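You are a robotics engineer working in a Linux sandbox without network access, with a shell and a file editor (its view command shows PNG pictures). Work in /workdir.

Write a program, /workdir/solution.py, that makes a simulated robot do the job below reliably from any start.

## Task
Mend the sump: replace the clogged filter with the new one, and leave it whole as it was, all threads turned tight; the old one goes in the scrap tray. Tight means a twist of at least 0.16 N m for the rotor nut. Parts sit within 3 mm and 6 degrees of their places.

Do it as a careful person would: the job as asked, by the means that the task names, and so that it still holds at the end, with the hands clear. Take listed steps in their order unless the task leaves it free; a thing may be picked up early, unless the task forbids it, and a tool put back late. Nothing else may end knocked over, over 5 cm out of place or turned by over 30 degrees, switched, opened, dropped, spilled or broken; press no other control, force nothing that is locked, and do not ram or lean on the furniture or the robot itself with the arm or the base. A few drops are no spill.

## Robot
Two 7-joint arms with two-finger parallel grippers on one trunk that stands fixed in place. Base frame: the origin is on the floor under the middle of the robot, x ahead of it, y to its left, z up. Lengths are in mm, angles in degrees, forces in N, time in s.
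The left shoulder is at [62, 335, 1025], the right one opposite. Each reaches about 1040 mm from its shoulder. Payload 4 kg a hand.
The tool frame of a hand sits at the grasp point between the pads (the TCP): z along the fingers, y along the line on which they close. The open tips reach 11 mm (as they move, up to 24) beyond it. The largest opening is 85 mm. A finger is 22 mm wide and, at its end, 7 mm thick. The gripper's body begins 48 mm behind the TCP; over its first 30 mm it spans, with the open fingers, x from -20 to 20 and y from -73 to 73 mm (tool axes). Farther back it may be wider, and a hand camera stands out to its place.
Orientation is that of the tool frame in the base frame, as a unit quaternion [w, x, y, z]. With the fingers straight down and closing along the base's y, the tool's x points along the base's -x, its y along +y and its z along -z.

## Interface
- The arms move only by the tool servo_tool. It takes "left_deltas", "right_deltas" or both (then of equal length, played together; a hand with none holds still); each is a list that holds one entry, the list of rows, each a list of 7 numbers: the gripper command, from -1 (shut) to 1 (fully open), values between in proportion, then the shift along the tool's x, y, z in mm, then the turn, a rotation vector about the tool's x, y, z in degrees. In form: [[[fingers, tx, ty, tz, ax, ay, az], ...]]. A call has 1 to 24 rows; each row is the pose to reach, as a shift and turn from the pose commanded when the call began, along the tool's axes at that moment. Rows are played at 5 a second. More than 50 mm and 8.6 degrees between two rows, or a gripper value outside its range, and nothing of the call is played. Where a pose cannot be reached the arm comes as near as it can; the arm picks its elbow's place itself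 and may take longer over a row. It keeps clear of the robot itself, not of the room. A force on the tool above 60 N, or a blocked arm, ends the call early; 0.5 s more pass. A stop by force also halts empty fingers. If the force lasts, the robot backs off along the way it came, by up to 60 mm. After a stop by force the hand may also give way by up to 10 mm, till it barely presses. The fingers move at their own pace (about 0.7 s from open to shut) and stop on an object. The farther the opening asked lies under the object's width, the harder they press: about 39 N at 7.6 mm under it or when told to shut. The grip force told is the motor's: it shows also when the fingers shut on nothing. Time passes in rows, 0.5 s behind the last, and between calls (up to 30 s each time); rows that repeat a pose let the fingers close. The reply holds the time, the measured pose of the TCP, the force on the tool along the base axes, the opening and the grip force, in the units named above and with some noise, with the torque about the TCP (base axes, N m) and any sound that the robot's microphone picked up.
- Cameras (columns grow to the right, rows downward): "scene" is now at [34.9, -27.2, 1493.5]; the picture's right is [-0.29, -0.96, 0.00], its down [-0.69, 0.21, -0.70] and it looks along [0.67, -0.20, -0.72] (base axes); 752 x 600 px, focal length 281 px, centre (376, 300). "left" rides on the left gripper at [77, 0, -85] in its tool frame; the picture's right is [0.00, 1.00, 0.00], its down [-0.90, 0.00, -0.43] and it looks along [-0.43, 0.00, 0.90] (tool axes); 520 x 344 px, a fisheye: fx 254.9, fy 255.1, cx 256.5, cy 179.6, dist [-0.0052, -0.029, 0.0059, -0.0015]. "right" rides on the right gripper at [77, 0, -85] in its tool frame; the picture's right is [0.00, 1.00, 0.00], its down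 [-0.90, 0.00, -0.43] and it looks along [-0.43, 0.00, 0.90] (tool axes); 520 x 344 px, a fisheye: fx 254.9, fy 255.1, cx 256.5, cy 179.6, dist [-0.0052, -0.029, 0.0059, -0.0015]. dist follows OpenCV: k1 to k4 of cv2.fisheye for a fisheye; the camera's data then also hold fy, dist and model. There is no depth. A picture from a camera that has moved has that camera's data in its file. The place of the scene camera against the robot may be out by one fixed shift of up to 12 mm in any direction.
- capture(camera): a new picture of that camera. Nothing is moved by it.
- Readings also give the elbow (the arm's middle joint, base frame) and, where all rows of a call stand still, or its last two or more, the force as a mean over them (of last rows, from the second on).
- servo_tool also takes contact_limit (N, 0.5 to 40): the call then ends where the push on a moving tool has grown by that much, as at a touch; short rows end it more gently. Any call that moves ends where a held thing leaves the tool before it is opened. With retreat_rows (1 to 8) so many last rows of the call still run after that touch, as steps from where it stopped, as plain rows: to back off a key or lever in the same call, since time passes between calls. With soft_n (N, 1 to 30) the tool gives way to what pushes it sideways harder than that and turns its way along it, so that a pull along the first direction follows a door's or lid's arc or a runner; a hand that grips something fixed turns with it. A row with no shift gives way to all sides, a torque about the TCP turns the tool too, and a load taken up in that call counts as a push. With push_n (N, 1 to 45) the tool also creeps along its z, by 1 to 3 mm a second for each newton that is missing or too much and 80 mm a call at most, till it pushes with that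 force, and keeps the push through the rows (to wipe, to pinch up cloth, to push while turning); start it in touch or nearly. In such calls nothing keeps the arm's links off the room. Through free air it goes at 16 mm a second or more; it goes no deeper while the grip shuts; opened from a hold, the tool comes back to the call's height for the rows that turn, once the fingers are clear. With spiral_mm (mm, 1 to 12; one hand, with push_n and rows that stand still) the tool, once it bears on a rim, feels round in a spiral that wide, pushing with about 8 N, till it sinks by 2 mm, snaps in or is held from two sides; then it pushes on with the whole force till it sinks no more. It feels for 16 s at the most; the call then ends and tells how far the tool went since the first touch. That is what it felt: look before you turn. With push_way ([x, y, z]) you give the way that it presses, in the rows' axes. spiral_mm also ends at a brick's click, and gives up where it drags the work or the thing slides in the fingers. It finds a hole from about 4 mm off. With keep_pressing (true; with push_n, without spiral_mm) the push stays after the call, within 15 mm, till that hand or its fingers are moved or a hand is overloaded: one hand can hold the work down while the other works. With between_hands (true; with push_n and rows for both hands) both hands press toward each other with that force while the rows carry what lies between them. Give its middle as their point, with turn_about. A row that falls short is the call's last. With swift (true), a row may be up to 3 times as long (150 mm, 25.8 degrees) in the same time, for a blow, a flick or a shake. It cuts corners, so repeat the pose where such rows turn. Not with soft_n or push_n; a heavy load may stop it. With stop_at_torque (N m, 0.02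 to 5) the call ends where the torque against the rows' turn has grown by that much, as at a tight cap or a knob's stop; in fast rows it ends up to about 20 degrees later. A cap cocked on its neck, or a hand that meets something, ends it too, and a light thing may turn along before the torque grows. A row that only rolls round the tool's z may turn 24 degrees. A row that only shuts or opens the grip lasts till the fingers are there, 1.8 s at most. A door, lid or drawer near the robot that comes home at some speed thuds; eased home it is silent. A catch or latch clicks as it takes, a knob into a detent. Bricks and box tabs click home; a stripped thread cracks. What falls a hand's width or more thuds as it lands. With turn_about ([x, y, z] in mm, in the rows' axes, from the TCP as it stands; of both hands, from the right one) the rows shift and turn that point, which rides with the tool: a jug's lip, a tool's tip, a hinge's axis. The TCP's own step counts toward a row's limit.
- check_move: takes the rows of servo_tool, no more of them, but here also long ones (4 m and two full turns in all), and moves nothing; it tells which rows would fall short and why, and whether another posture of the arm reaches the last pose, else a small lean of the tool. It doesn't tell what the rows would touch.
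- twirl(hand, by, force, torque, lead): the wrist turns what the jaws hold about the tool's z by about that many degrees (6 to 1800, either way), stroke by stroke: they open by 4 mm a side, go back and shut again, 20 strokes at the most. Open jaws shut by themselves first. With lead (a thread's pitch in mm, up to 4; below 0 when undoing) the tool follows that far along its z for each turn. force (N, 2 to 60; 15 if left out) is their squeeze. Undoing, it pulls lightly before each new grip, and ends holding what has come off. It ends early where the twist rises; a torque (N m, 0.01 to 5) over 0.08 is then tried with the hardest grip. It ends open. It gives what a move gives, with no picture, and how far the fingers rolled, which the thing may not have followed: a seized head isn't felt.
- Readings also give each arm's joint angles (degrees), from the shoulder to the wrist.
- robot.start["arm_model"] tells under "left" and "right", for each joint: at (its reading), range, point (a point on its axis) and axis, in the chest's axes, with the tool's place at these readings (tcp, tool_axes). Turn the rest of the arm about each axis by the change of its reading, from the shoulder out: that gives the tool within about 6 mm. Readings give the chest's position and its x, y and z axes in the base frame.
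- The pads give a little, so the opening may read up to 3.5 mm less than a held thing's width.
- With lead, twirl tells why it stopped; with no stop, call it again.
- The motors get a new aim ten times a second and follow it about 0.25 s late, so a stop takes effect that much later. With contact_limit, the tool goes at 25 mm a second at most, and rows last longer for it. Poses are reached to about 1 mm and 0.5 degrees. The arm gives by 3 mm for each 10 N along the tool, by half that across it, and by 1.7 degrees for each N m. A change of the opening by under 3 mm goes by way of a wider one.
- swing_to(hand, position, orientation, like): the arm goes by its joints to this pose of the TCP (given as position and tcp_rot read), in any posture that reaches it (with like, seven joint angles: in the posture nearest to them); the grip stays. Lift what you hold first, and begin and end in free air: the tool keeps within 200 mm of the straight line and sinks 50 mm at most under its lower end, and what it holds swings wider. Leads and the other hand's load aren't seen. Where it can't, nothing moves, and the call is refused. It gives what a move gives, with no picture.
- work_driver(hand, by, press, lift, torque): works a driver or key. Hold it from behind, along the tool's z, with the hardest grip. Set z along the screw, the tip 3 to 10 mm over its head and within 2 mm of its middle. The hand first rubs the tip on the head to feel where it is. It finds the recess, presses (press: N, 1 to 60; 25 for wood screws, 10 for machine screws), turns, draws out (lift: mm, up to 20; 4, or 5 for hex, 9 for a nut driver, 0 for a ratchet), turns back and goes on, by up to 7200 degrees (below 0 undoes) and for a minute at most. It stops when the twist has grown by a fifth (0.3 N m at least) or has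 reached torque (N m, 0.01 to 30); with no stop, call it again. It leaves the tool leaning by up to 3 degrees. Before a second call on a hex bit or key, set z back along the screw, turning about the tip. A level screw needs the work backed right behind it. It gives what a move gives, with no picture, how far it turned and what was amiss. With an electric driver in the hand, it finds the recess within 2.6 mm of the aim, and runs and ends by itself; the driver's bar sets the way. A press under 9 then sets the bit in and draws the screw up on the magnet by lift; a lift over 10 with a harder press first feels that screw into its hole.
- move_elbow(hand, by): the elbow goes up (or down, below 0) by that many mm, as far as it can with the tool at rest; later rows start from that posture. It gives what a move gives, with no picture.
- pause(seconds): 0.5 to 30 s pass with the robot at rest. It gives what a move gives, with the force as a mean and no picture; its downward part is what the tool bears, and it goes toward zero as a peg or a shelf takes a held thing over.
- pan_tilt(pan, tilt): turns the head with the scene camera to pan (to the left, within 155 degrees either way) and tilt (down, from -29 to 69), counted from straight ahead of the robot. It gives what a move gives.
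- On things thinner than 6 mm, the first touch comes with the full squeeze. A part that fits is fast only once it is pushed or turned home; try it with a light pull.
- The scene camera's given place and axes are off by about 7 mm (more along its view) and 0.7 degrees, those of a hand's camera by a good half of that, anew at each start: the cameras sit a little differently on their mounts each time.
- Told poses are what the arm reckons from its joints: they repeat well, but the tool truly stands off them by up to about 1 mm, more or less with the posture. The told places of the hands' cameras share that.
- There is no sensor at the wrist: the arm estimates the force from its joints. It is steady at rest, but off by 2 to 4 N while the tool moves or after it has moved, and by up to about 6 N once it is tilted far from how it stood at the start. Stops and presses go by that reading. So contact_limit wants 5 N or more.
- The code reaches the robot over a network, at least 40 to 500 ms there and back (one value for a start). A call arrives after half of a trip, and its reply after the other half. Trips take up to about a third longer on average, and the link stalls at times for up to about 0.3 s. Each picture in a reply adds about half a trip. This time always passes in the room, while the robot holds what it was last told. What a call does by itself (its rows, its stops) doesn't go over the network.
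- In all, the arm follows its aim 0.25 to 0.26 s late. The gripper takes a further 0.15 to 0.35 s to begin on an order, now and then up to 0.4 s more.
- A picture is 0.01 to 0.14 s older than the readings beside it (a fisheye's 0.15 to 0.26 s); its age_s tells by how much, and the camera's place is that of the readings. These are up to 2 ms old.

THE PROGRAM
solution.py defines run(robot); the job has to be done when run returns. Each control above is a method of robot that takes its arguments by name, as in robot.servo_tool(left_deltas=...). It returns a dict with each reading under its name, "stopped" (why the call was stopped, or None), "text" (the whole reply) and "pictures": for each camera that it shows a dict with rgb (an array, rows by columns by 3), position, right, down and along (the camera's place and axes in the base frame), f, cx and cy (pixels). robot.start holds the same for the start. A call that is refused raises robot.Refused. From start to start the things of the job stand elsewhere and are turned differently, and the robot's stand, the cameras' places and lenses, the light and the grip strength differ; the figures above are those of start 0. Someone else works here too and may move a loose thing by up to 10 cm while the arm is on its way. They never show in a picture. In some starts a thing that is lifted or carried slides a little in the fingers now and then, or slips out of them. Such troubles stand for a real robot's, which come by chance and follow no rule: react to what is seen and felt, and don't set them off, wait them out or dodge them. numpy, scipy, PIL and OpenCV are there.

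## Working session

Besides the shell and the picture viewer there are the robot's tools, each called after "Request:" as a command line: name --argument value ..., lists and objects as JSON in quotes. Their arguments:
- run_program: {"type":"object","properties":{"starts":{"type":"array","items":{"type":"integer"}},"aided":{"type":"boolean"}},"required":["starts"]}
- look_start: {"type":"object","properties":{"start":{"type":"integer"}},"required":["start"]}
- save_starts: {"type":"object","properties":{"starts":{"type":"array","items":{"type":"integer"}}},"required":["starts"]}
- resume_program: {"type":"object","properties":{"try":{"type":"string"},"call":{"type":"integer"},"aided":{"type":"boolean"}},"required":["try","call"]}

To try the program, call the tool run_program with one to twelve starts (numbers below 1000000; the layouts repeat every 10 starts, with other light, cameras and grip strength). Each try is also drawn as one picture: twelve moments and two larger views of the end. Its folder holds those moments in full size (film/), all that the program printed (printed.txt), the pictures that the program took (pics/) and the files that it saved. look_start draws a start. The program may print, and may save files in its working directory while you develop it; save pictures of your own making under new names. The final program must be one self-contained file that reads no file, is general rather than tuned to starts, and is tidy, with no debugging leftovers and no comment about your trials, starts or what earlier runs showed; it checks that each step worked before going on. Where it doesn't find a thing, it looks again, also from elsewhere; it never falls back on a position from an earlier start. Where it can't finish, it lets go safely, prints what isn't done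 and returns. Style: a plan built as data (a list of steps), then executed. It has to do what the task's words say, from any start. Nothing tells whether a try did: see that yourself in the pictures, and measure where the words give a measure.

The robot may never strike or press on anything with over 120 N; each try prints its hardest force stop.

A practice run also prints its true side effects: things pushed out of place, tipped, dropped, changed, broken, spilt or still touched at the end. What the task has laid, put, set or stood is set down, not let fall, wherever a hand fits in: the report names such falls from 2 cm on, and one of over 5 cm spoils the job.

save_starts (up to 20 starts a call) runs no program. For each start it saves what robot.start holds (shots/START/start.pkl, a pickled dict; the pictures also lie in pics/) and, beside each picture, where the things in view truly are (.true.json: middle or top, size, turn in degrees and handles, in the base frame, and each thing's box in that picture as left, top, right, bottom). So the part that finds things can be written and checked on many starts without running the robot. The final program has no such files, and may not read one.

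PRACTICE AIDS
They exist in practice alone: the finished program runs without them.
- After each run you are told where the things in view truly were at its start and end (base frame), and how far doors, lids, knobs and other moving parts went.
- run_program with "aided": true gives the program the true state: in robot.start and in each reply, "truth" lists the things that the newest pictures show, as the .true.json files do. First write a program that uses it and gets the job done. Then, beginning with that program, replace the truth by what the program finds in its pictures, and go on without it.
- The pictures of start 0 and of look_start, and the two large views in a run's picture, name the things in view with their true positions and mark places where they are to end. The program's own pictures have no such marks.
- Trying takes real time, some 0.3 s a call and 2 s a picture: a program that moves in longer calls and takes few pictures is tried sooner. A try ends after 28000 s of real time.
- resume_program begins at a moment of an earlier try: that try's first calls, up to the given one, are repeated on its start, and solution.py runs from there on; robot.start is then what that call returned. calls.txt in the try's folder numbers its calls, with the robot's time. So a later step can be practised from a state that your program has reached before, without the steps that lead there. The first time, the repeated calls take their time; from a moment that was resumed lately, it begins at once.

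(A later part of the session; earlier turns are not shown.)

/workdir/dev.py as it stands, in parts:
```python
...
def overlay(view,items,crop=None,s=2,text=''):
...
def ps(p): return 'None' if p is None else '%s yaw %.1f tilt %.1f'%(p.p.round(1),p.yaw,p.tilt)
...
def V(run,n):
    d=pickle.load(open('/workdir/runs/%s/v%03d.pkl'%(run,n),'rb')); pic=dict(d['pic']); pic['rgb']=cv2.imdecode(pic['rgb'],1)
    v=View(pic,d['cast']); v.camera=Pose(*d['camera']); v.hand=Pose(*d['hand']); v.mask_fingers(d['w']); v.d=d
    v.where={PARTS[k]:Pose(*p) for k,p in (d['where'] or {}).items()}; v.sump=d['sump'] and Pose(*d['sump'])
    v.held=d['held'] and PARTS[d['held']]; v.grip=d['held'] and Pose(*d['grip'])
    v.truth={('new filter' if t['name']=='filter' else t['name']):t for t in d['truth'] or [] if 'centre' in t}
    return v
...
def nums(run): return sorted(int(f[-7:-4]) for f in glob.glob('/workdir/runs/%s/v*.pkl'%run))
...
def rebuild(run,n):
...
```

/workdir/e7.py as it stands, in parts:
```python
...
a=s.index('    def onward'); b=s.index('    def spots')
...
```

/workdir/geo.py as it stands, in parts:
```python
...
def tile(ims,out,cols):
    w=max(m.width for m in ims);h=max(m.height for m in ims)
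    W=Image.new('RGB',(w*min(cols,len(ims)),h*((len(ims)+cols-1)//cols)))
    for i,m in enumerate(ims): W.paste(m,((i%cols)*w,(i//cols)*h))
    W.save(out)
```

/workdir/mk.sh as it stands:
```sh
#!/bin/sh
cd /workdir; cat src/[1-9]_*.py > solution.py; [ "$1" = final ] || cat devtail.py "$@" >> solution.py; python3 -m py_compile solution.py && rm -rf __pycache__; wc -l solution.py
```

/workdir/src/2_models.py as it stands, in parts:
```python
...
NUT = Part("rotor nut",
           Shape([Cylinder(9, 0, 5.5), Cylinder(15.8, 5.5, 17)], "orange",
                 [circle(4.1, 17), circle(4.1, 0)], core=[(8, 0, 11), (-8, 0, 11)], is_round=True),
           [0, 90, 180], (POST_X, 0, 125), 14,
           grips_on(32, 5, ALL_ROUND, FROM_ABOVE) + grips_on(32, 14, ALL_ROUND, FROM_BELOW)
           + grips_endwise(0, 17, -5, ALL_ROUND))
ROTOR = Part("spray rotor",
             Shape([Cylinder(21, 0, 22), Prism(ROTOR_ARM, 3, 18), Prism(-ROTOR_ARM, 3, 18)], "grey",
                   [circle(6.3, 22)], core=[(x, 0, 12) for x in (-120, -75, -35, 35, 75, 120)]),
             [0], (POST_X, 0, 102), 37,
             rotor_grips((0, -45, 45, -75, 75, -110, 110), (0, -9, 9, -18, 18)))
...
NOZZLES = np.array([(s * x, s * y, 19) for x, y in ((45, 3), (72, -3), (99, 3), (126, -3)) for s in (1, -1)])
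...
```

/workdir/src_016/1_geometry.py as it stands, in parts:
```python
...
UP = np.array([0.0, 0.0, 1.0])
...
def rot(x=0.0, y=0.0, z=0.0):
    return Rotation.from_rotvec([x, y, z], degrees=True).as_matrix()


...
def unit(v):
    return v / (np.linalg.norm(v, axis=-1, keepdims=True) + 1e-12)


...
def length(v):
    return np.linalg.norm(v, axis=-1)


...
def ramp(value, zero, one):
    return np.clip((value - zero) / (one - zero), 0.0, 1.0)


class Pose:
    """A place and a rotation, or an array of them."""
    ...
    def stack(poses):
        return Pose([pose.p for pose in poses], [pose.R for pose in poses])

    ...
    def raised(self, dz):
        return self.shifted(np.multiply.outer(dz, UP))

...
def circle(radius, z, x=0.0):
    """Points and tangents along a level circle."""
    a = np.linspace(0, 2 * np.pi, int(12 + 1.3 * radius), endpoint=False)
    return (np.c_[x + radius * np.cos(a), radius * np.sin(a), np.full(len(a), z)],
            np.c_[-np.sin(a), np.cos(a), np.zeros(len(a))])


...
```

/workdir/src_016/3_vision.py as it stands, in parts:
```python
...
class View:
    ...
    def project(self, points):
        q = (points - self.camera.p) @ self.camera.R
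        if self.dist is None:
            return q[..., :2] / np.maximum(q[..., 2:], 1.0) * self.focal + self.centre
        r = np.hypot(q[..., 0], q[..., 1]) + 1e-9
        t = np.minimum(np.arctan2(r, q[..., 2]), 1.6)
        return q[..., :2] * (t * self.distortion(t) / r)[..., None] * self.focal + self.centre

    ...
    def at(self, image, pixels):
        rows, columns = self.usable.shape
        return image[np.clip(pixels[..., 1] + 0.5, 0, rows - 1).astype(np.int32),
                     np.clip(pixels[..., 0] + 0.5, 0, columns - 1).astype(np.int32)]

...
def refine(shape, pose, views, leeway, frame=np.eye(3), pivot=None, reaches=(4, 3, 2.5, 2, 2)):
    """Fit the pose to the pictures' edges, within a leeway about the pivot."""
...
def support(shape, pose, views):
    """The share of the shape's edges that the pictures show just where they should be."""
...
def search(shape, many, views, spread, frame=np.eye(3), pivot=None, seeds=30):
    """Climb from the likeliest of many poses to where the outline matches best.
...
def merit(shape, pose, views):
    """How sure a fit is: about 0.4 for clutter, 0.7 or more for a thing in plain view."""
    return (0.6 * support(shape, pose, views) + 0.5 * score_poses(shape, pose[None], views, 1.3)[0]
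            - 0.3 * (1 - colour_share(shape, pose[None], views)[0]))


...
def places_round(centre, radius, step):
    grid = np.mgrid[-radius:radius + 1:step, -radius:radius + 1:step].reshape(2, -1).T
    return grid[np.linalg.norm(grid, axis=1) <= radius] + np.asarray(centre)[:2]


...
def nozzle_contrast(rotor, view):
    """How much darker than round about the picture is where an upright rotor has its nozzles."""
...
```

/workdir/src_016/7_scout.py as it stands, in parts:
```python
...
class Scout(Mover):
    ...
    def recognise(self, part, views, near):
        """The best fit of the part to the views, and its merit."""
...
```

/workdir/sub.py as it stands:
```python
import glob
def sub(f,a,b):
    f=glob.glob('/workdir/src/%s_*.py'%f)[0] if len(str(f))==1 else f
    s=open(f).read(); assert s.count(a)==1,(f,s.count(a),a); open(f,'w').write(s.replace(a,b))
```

```bash
cd /workdir && cat > t24.py <<'EOF'
from dev import *
run='016_start6'
ims=[]
for n in (42,44,47,231,233,235,238):
    v=V(run,n); p=Pose([753.5,-279.8,740]); c=v.project(p((0,0,10)))
    ims.append(overlay(v,[],crop=(c[0]-30,c[1]-30,c[0]+30,c[1]+30),s=5,text=str(n)))
v=V('014_start1',nums('014_start1')[-8]) if 0 else None
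import re
k=0
for run in ('016_start1','016_start2','016_start5','016_start7','016_start8'):
    for l in open('runs/%s/log.txt'%run):
        m=re.search(r'SEE rotor nut (\S+) \[([^\]]*)\] y(\S+) t(\S+) TRUE \[([^\]]*)\] .* t(\d+) z740',l)
        if m:
            n=int(l[:3]); v=V(run,n); p=Pose(np.array(m[2].split(),float)); c=v.project(p((0,0,10)))
            if length(p.p-v.camera.p)>200:
                ims.append(overlay(v,[],crop=(c[0]-30,c[1]-30,c[0]+30,c[1]+30),s=5,text='%s %d t%s'%(run,n,m[6]))); break
tile(ims,'v/a.png',4)
for ns in ((42,44,47),(233,235,238),(240,242,245)):
    vs=[V('016_start6',n) for n in ns]; lv=vs[0].sump.p[2]
    for tilt in (0,180):
        p=Pose([753.5,-279.8,lv+17*(tilt>0)],rot(x=tilt))
        for dz in (0,-3,-6,3,6):
            q=refine(NUT.shape,p.raised(dz),vs,(30,30,5,0,0,0)); print(ns,tilt,dz,'z %.1f'%(q.p[2]-p.p[2]),'%.2f'%merit(NUT.shape,q,vs),'%.2f'%support(NUT.shape,q,vs))
EOF
python3 t24.py
```

```text
(42, 44, 47) 0 0 z -4.2 0.92 0.84
(42, 44, 47) 0 -3 z -4.5 0.92 0.84
(42, 44, 47) 0 -6 z -4.9 0.91 0.83
(42, 44, 47) 0 3 z -1.9 0.89 0.78
(42, 44, 47) 0 6 z 3.5 0.71 0.63
(42, 44, 47) 180 0 z -0.2 0.97 0.94
(42, 44, 47) 180 -3 z -0.2 0.97 0.94
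(42, 44, 47) 180 -6 z -1.6 0.94 0.90
(42, 44, 47) 180 3 z -0.1 0.97 0.94
(42, 44, 47) 180 6 z 0.1 0.98 0.94
(233, 235, 238) 0 0 z -3.1 0.92 0.84
(233, 235, 238) 0 -3 z -3.9 0.91 0.83
(233, 235, 238) 0 -6 z -4.1 0.90 0.81
(233, 235, 238) 0 3 z -1.7 0.91 0.83
(233, 235, 238) 0 6 z 1.2 0.78 0.65
(233, 235, 238) 180 0 z 0.3 0.95 0.91
(233, 235, 238) 180 -3 z 0.3 0.96 0.92
(233, 235, 238) 180 -6 z 0.1 0.95 0.92
(233, 235, 238) 180 3 z 0.4 0.96 0.92
(233, 235, 238) 180 6 z 0.5 0.96 0.92
(240, 242, 245) 0 0 z -2.5 0.92 0.83
(240, 242, 245) 0 -3 z -3.3 0.90 0.81
(240, 242, 245) 0 -6 z -3.7 0.89 0.79
(240, 242, 245) 0 3 z -1.1 0.90 0.78
(240, 242, 245) 0 6 z 1.0 0.81 0.66
(240, 242, 245) 180 0 z 0.7 0.96 0.91
(240, 242, 245) 180 -3 z 0.7 0.96 0.91
(240, 242, 245) 180 -6 z 0.4 0.96 0.92
(240, 242, 245) 180 3 z 0.8 0.96 0.91
(240, 242, 245) 180 6 z 0.9 0.96 0.91
```

View /workdir/v/a.png

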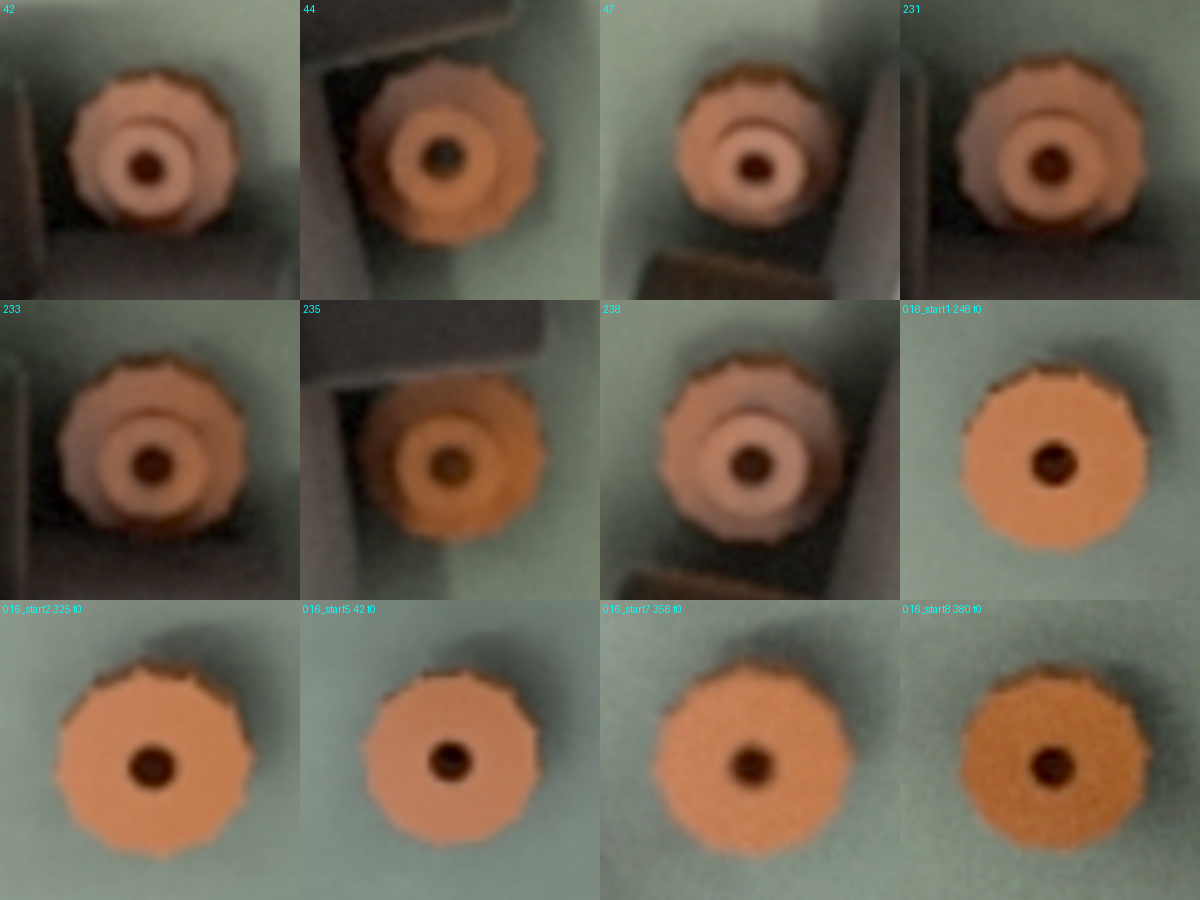

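```bash
cd /workdir && cat > t25.py <<'EOF'
from dev import *
import re
res={0:[],180:[]}
def boss_contrast(top,view):
    rings=np.stack([circle(9,0)[0]*r/9 for r in np.arange(7,11.6,0.5)],1)
    px=view.project(top+rings)
    light=view.at(np.log(view.smooth.mean(-1)),px)
    c=np.ptp(light,axis=1)[view.at(view.usable,px).all(1)]
    return np.median(c) if len(c)>8 else np.nan
for run in sorted(glob.glob('runs/01[3456]_*')):
    run=run[5:]
    for l in open('runs/%s/log.txt'%run):
        if 'SEE rotor nut' not in l or 'TRUE' not in l: continue
        n=int(l[:3]); m=re.search(r'nut (\S+) \[([^\]]*)\] y(\S+) t(\S+) TRUE \[([^\]]*)\] .* t(\d+) z(\S+)',l)
        if not m or float(m[1])<.7 or 5<float(m[4])<175 or 5<int(m[6])<175: continue
        v=V(run,n); p=Pose(np.array(m[2].split(),float)); 
        if float(m[4])>90: p=p.raised(-17)
        if length(p.p[:2]-np.array(eval(m[5]))[:2])>5: continue
        p=refine(NUT.shape,p,[v],(3,3,0.1,0,0,0))
        res[0 if int(m[6])<90 else 180].append((round(float(boss_contrast(p.p+17*UP,v)),3),run,n,int(length(p.p-v.camera.p)),int(p.p[2])))
for k,r in res.items():
    r=sorted(set(r)); print(k,len(r),r[-14:] if k==0 else r[:12],np.median([x[0] for x in r]))
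r=sorted(x for x in set(res[0]) if x[4]<750); print(r[-8:])
EOF
python3 t25.py
```

```text
0 215 [(0.052, '013_start7', 44, 168, 739), (0.053, '014_start11', 259, 183, 872), (0.053, '014_start3', 28, 171, 864), (0.053, '015_start10', 317, 176, 872), (0.054, '013_start8', 27, 175, 864), (0.055, '015_start6', 292, 377, 739), (0.056, '016_start8', 27, 177, 864), (0.057, '016_start7', 377, 170, 872), (0.058, '013_start3', 26, 168, 864), (0.058, '014_start3', 244, 171, 872), (0.063, '015_start3', 299, 168, 872), (0.063, '016_start13', 27, 179, 864), (0.065, '013_start7', 226, 170, 865), (0.068, '015_start13', 27, 178, 864)] 0.026
180 34 [(0.218, '016_start6', 256, 234, 738), (0.233, '016_start6', 44, 238, 739), (0.241, '016_start6', 235, 236, 739), (0.249, '016_start6', 273, 235, 738), (0.252, '016_start6', 287, 235, 737), (0.256, '016_start6', 247, 234, 738), (0.256, '016_start6', 268, 234, 738), (0.257, '016_start6', 261, 235, 738), (0.257, '016_start6', 273, 235, 737), (0.257, '016_start6', 287, 236, 737), (0.258, '016_start6', 277, 235, 737), (0.264, '016_start6', 240, 235, 739)] 0.275
[(0.045, '016_start1', 46, 170, 740), (0.046, '013_start7', 207, 168, 739), (0.046, '015_start8', 47, 174, 739), (0.047, '013_start9', 210, 168, 738), (0.048, '016_start13', 44, 177, 737), (0.052, '013_start1', 45, 176, 740), (0.052, '013_start7', 44, 168, 739), (0.055, '015_start6', 292, 377, 739)]
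```

```bash
cd /workdir && cat > e2.py <<'EOF'
from sub import sub
sub(3, '''    def likeness(self, colour):''', '''    def brightness(self, patches):
        """The log brightness at the points of those patches that are in full view."""
        pixels = self.project(patches)
        return np.log(self.at(self.smooth, pixels).mean(-1))[self.at(self.usable, pixels).all(1)]

    def likeness(self, colour):''')
sub(3, '''    patch = places_round((0, 0), 3, 0.5) @ np.eye(2, 3)
    pixels = view.project(rotor((NOZZLES[:, None] + patch).reshape(-1, 3))).reshape(len(NOZZLES), -1, 2)
    light = view.at(np.log(view.smooth.mean(-1)), pixels)
    contrast = (np.median(light, axis=1) - light.min(1))[view.at(view.usable, pixels).all(1)]
    return np.median(contrast) if len(contrast) else 0.0
''', '''    light = view.brightness(rotor(NOZZLES[:, None] + places_round((0, 0), 3, 0.5) @ np.eye(2, 3)))
    return np.median(np.median(light, axis=1) - light.min(1)) if len(light) else 0.0
''')
sub(3, '''def part_merit(part, pose, views, built_in=False):
    doubt = 0.35 * ramp(support(part.token, pose, views), 0.35, 0.2) if part.token else 0.0
''', '''def wrong_end_up(nut, views):
    """How plainly the nut's upper end belies its pose: the boss shows as a ring, the top is plain."""
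    upright = nut.tilt < 90
    spokes = nut((0, 0, 17 * upright)) + unit(circle(9, 0)[0])[:, None] * np.arange(7, 12, 0.5)[:, None]
    light = np.concatenate([view.brightness(spokes) for view in views])
    return ramp(np.median(np.ptp(light, axis=1)), 0.08, 0.14 if upright else 0.05) if len(light) > 8 else 0.0


def part_merit(part, pose, views, built_in=False):
    doubt = 0.35 * ramp(support(part.token, pose, views), 0.35, 0.2) if part.token else 0.0
    if part is NUT and not 20 < pose.tilt < 160:
        doubt = 0.3 * wrong_end_up(pose, views)
''')
EOF
python3 e2.py && ./mk.sh && cat > t26.py <<'EOF'
from dev import *
import re
J,v=rebuild('016_start6',47)
for n in (42,44,47,231,233,235,238):
    v=V('016_start6',n); s,p=J.recognise(NUT,[v],Pose([753.5,-279.8,739.7])); print(n,'%.2f'%s,ps(p))
for run in ('016_start1','016_start2'):
  for l in open('runs/%s/log.txt'%run):
    if 'NOZZLES' in l:
        n=int(l[:3]); v=V(run,n); print(l[:40].strip(), '%.3f'%nozzle_contrast(v.where[ROTOR],v))
EOF
python3 t26.py; time python3 t9.py 0 1 2 3 4 5 6 7 8 9 2>&1 | grep -v swing
```

```text
2037 solution.py
42 0.99 [ 752.5 -279.8  756.7] yaw -1.5 tilt 180.0
44 0.87 [ 752.8 -279.3  739.7] yaw 0.0 tilt 0.0
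47 0.96 [ 752.6 -280.   756.7] yaw 86.8 tilt 180.0
231 0.99 [ 753.3 -279.7  756.7] yaw -9.6 tilt 180.0
233 0.98 [ 753.4 -279.8  756.7] yaw 157.3 tilt 180.0
235 0.95 [ 753.2 -280.   756.7] yaw -101.2 tilt 180.0
238 0.98 [ 753.6 -279.7  756.7] yaw -90.1 tilt 180.0
246  749.3 NOZZLES 0.300 TRUE [669.0, -2 0.300
266  770.2 NOZZLES 0.009 TRUE [669.0, -2 0.009
268  773.9 NOZZLES 0.010 TRUE [669.0, -2 0.010
271  780.4 NOZZLES 0.008 TRUE [669.0, -2 0.008
323  896.5 NOZZLES 0.260 TRUE [669.0, -2 0.260
0 time [364.70000000000005, 183]
spray rotor: it is upside down
1 time [470.70000000000005, 228]
2 time [392.1000000000001, 191]
spray rotor: it is upside down
3 time [470.90000000000003, 233]
4 time [378.1000000000001, 184]
spray rotor: it is upside down
5 time [484.8, 233]
6 time [389.8, 193]
spray rotor: it is upside down
7 time [445.7999999999999, 227]
8 time [383.4000000000001, 187]
spray rotor: it is upside down
9 time [478.00000000000006, 224]
real	1m8.996s
user	1m8.153s
sys	0m1.082s
```

```bash
cd /workdir && python3 - <<'EOF'
from sub import sub
sub(3,"doubt = 0.3 * wrong_end_up","doubt = 0.45 * wrong_end_up")
EOF
./mk.sh && python3 t26.py | head -7; ls runs | tail -3
```

```text
2037 solution.py
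42 0.99 [ 752.5 -279.8  756.7] yaw -1.5 tilt 180.0
44 1.00 [ 752.3 -279.9  756.7] yaw 78.7 tilt 180.0
47 0.96 [ 752.6 -280.   756.7] yaw 86.8 tilt 180.0
231 0.99 [ 753.3 -279.7  756.7] yaw -9.6 tilt 180.0
233 0.98 [ 753.4 -279.8  756.7] yaw 157.3 tilt 180.0
235 0.95 [ 753.2 -280.   756.7] yaw -101.2 tilt 180.0
238 0.98 [ 753.6 -279.7  756.7] yaw -90.1 tilt 180.0
016_start7
016_start8
016_start9
```

Request:
run_program --starts '[20,21,22,23,24,25,26,27,28,29,30,31]' --aided false

```text
start 20: the program ran to its end; ended at 987 s after 268 calls; force stops 0; side effects: none; picture: runs/017_start20/film.png
truly, at the start (base frame, mm): filter middle [727.0, -19.0, 771.0], turned 126.0 degrees; flat strainer middle [668.0, -205.0, 819.0], turned -90.0 degrees; blue basket middle [668.0, -160.0, 802.0], turned -90.0 degrees; spray rotor middle [668.0, -250.0, 853.0], turned -90.0 degrees; rotor nut middle [668.0, -250.0, 874.0], turned -90.0 degrees; scrap tray top [710.0, -558.0, 744.0], turned -113.0 degrees
truly, at the end (base frame, mm): filter middle [668.0, -159.0, 777.0], turned 147.0 degrees; flat strainer middle [669.0, -205.0, 819.0], turned -90.0 degrees; blue basket middle [669.0, -159.0, 802.0], turned -85.0 degrees; spray rotor middle [668.0, -249.0, 853.0], turned -90.0 degrees; rotor nut middle [668.0, -250.0, 874.0], turned -113.0 degrees; clogged filter middle [710.0, -559.0, 775.0], turned -158.0 degrees; scrap tray top [710.0, -558.0, 744.0], turned -113.0 degrees
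The filter is replaced and the sump is whole again.

start 21: the program ran to its end; ended at 999 s after 284 calls; force stops 0; side effects: none; picture: runs/017_start21/film.png
truly, at the start (base frame, mm): filter middle [833.0, -105.0, 771.0], turned 54.0 degrees; flat strainer middle [668.0, -155.0, 819.0], turned -90.0 degrees; blue basket middle [668.0, -110.0, 802.0], turned -90.0 degrees; spray rotor middle [668.0, -200.0, 853.0], turned -90.0 degrees; rotor nut middle [668.0, -200.0, 874.0], turned -90.0 degrees; scrap tray top [681.0, -485.0, 744.0], turned -67.0 degrees
truly, at the end (base frame, mm): filter middle [668.0, -110.0, 777.0], turned -41.0 degrees; flat strainer middle [669.0, -156.0, 819.0], turned -90.0 degrees; blue basket middle [669.0, -110.0, 802.0], turned -101.0 degrees; spray rotor middle [668.0, -199.0, 853.0], turned -90.0 degrees; rotor nut middle [668.0, -200.0, 874.0], turned -121.0 degrees; clogged filter middle [682.0, -486.0, 775.0], turned -148.0 degrees; scrap tray top [681.0, -486.0, 744.0], turned -67.0 degrees
The filter is replaced and the sump is whole again.

start 22: the program ran to its end; ended at 962 s after 275 calls; force stops 0; side effects: none; picture: runs/017_start22/film.png
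truly, at the start (base frame, mm): filter middle [682.0, 130.0, 771.0], turned 28.0 degrees; flat strainer middle [668.0, -155.0, 819.0], turned -90.0 degrees; blue basket middle [668.0, -110.0, 802.0], turned -90.0 degrees; spray rotor middle [668.0, -200.0, 853.0], turned -90.0 degrees; rotor nut middle [668.0, -200.0, 874.0], turned -90.0 degrees; scrap tray top [857.0, -569.0, 744.0], turned -89.0 degrees
truly, at the end (base frame, mm): filter middle [667.0, -110.0, 777.0], turned 36.0 degrees; flat strainer middle [669.0, -154.0, 819.0], turned -90.0 degrees; blue basket middle [669.0, -110.0, 802.0], turned -95.0 degrees; spray rotor middle [668.0, -200.0, 853.0], turned -90.0 degrees; rotor nut middle [668.0, -200.0, 874.0], turned -98.0 degrees; clogged filter middle [858.0, -571.0, 775.0], turned -152.0 degrees; scrap tray top [858.0, -569.0, 744.0], turned -89.0 degrees
The filter is replaced and the sump is whole again.

start 23: the program ran to its end; ended at 1009 s after 263 calls; force stops 0; side effects: none; picture: runs/017_start23/film.png
truly, at the start (base frame, mm): filter middle [804.0, -56.0, 771.0], turned -150.0 degrees; flat strainer middle [668.0, -105.0, 819.0], turned -90.0 degrees; blue basket middle [668.0, -60.0, 802.0], turned -90.0 degrees; spray rotor middle [668.0, -150.0, 853.0], turned -90.0 degrees; rotor nut middle [668.0, -150.0, 874.0], turned -90.0 degrees; scrap tray top [664.0, -609.0, 744.0], turned -114.0 degrees
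truly, at the end (base frame, mm): filter middle [669.0, -60.0, 777.0], turned -125.0 degrees; flat strainer middle [669.0, -104.0, 819.0], turned -90.0 degrees; blue basket middle [669.0, -59.0, 802.0], turned -90.0 degrees; spray rotor middle [669.0, -150.0, 853.0], turned -90.0 degrees; rotor nut middle [668.0, -150.0, 874.0], turned -83.0 degrees; clogged filter middle [663.0, -610.0, 775.0], turned -153.0 degrees; scrap tray top [664.0, -609.0, 744.0], turned -114.0 degrees
The filter is replaced and the sump is whole again.

start 24: the program ran to its end; ended at 967 s after 265 calls; force stops 0; side effects: none; picture: runs/017_start24/film.png
truly, at the start (base frame, mm): filter middle [589.0, -6.0, 771.0], turned 44.0 degrees; flat strainer middle [668.0, -205.0, 819.0], turned -90.0 degrees; blue basket middle [668.0, -160.0, 802.0], turned -90.0 degrees; spray rotor middle [668.0, -250.0, 853.0], turned -90.0 degrees; rotor nut middle [668.0, -250.0, 874.0], turned -90.0 degrees; scrap tray top [830.0, -566.0, 744.0], turned -103.0 degrees
truly, at the end (base frame, mm): filter middle [668.0, -160.0, 777.0], turned 57.0 degrees; flat strainer middle [668.0, -204.0, 819.0], turned -90.0 degrees; blue basket middle [668.0, -160.0, 802.0], turned -88.0 degrees; spray rotor middle [668.0, -250.0, 853.0], turned -90.0 degrees; rotor nut middle [668.0, -250.0, 874.0], turned -99.0 degrees; clogged filter middle [830.0, -568.0, 775.0], turned -164.0 degrees; scrap tray top [831.0, -566.0, 744.0], turned -103.0 degrees
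The filter is replaced and the sump is whole again.

start 25: the program ran to its end; ended at 1092 s after 317 calls; force stops 0; side effects: none; picture: runs/017_start25/film.png
truly, at the start (base frame, mm): filter middle [725.0, 25.0, 771.0], turned 98.0 degrees; flat strainer middle [668.0, -255.0, 819.0], turned -90.0 degrees; blue basket middle [668.0, -210.0, 802.0], turned -90.0 degrees; spray rotor middle [668.0, -300.0, 853.0], turned -90.0 degrees; rotor nut middle [668.0, -300.0, 874.0], turned -90.0 degrees; scrap tray top [702.0, -744.0, 744.0], turned -106.0 degrees
truly, at the end (base frame, mm): filter middle [667.0, -211.0, 777.0], turned 123.0 degrees; flat strainer middle [667.0, -256.0, 819.0], turned -90.0 degrees; blue basket middle [668.0, -210.0, 802.0], turned -78.0 degrees; spray rotor middle [668.0, -300.0, 853.0], turned -90.0 degrees; rotor nut middle [668.0, -300.0, 874.0], turned -104.0 degrees; clogged filter middle [704.0, -746.0, 775.0], turned -163.0 degrees; scrap tray top [703.0, -745.0, 744.0], turned -106.0 degrees
flat strainer: it slipped out of the fingers
The filter is replaced and the sump is whole again.

start 26: the program ran to its end; ended at 1006 s after 277 calls; force stops 0; side effects: none; picture: runs/017_start26/film.png
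truly, at the start (base frame, mm): filter middle [715.0, -42.0, 771.0], turned -14.0 degrees; flat strainer middle [668.0, -205.0, 819.0], turned -90.0 degrees; blue basket middle [668.0, -160.0, 802.0], turned -90.0 degrees; spray rotor middle [668.0, -250.0, 853.0], turned -90.0 degrees; rotor nut middle [668.0, -250.0, 874.0], turned -90.0 degrees; scrap tray top [774.0, -703.0, 744.0], turned -87.0 degrees
truly, at the end (base frame, mm): filter middle [668.0, -160.0, 777.0], turned 8.0 degrees; flat strainer middle [669.0, -204.0, 819.0], turned -90.0 degrees; blue basket middle [668.0, -159.0, 802.0], turned -94.0 degrees; spray rotor middle [668.0, -249.0, 853.0], turned -90.0 degrees; rotor nut middle [668.0, -250.0, 874.0], turned -112.0 degrees; clogged filter middle [775.0, -703.0, 775.0], turned -177.0 degrees; scrap tray top [774.0, -703.0, 744.0], turned -87.0 degrees
The filter is replaced and the sump is whole again.

start 27: the program ran to its end; ended at 1039 s after 266 calls; force stops 0; side effects: none; picture: runs/017_start27/film.png
truly, at the start (base frame, mm): filter middle [627.0, 149.0, 771.0], turned -123.0 degrees; flat strainer middle [718.0, -155.0, 819.0], turned -90.0 degrees; blue basket middle [718.0, -110.0, 802.0], turned -90.0 degrees; spray rotor middle [718.0, -200.0, 853.0], turned -90.0 degrees; rotor nut middle [718.0, -200.0, 874.0], turned -90.0 degrees; scrap tray top [680.0, -504.0, 744.0], turned -125.0 degrees
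truly, at the end (base frame, mm): filter middle [719.0, -110.0, 777.0], turned -119.0 degrees; flat strainer middle [719.0, -155.0, 819.0], turned -90.0 degrees; blue basket middle [720.0, -111.0, 802.0], turned -96.0 degrees; spray rotor middle [719.0, -200.0, 853.0], turned -90.0 degrees; rotor nut middle [718.0, -200.0, 874.0], turned -115.0 degrees; clogged filter middle [682.0, -503.0, 775.0], turned -159.0 degrees; scrap tray top [682.0, -504.0, 744.0], turned -125.0 degrees
The filter is replaced and the sump is whole again.

start 28: the program ran to its end; ended at 1010 s after 267 calls; force stops 0; side effects: none; picture: runs/017_start28/film.png
truly, at the start (base frame, mm): filter middle [645.0, 25.0, 771.0], turned -160.0 degrees; flat strainer middle [668.0, -205.0, 819.0], turned -90.0 degrees; blue basket middle [668.0, -160.0, 802.0], turned -90.0 degrees; spray rotor middle [668.0, -250.0, 853.0], turned -90.0 degrees; rotor nut middle [668.0, -250.0, 874.0], turned -90.0 degrees; scrap tray top [731.0, -549.0, 744.0], turned -70.0 degrees
truly, at the end (base frame, mm): filter middle [668.0, -160.0, 777.0], turned -146.0 degrees; flat strainer middle [669.0, -204.0, 819.0], turned -90.0 degrees; blue basket middle [669.0, -160.0, 802.0], turned -86.0 degrees; spray rotor middle [668.0, -249.0, 853.0], turned -90.0 degrees; rotor nut middle [668.0, -250.0, 874.0], turned -97.0 degrees; clogged filter middle [729.0, -550.0, 775.0], turned -161.0 degrees; scrap tray top [732.0, -549.0, 744.0], turned -70.0 degrees
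The filter is replaced and the sump is whole again.

start 29: the program ran to its end; ended at 976 s after 258 calls; force stops 0; side effects: none; picture: runs/017_start29/film.png
truly, at the start (base frame, mm): filter middle [606.0, -31.0, 771.0], turned 163.0 degrees; flat strainer middle [668.0, -205.0, 819.0], turned -90.0 degrees; blue basket middle [668.0, -160.0, 802.0], turned -90.0 degrees; spray rotor middle [668.0, -250.0, 853.0], turned -90.0 degrees; rotor nut middle [668.0, -250.0, 874.0], turned -90.0 degrees; scrap tray top [729.0, -598.0, 744.0], turned -76.0 degrees; scrap tray middle [729.0, -598.0, 757.0], turned -76.0 degrees
truly, at the end (base frame, mm): filter middle [668.0, -160.0, 777.0], turned 179.0 degrees; flat strainer middle [668.0, -204.0, 819.0], turned -90.0 degrees; blue basket middle [669.0, -159.0, 802.0], turned -86.0 degrees; spray rotor middle [668.0, -250.0, 853.0], turned -90.0 degrees; rotor nut middle [668.0, -250.0, 874.0], turned -98.0 degrees; clogged filter middle [727.0, -599.0, 775.0], turned -152.0 degrees; scrap tray top [730.0, -599.0, 744.0], turned -76.0 degrees
The filter is replaced and the sump is whole again.

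start 30: the program ran to its end; ended at 918 s after 255 calls; force stops 0; side effects: none; picture: runs/017_start30/film.png
truly, at the start (base frame, mm): filter middle [727.0, -19.0, 771.0], turned 126.0 degrees; flat strainer middle [668.0, -205.0, 819.0], turned -90.0 degrees; blue basket middle [668.0, -160.0, 802.0], turned -90.0 degrees; spray rotor middle [668.0, -250.0, 853.0], turned -90.0 degrees; rotor nut middle [668.0, -250.0, 874.0], turned -90.0 degrees; scrap tray top [709.0, -558.0, 744.0], turned -113.0 degrees
truly, at the end (base frame, mm): filter middle [667.0, -161.0, 777.0], turned 143.0 degrees; flat strainer middle [669.0, -206.0, 819.0], turned -90.0 degrees; blue basket middle [668.0, -160.0, 802.0], turned -85.0 degrees; spray rotor middle [668.0, -250.0, 853.0], turned -90.0 degrees; rotor nut middle [668.0, -250.0, 874.0], turned -113.0 degrees; clogged filter middle [712.0, -560.0, 775.0], turned -158.0 degrees; scrap tray top [710.0, -558.0, 744.0], turned -113.0 degrees
The filter is replaced and the sump is whole again.

start 31: the program ran to its end; ended at 990 s after 267 calls; force stops 0; side effects: none; picture: runs/017_start31/film.png
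truly, at the start (base frame, mm): filter middle [833.0, -105.0, 771.0], turned 54.0 degrees; flat strainer middle [668.0, -155.0, 819.0], turned -90.0 degrees; blue basket middle [668.0, -110.0, 802.0], turned -90.0 degrees; spray rotor middle [668.0, -200.0, 853.0], turned -90.0 degrees; rotor nut middle [668.0, -200.0, 874.0], turned -90.0 degrees; scrap tray top [681.0, -485.0, 744.0], turned -67.0 degrees; scrap tray middle [681.0, -485.0, 757.0], turned -67.0 degrees
truly, at the end (base frame, mm): filter middle [668.0, -109.0, 777.0], turned 98.0 degrees; flat strainer middle [669.0, -155.0, 819.0], turned -90.0 degrees; blue basket middle [669.0, -109.0, 802.0], turned -98.0 degrees; spray rotor middle [668.0, -200.0, 853.0], turned -90.0 degrees; rotor nut middle [668.0, -200.0, 874.0], turned -107.0 degrees; clogged filter middle [684.0, -486.0, 775.0], turned -147.0 degrees; scrap tray top [682.0, -486.0, 744.0], turned -67.0 degrees
The filter is replaced and the sump is whole again.
```

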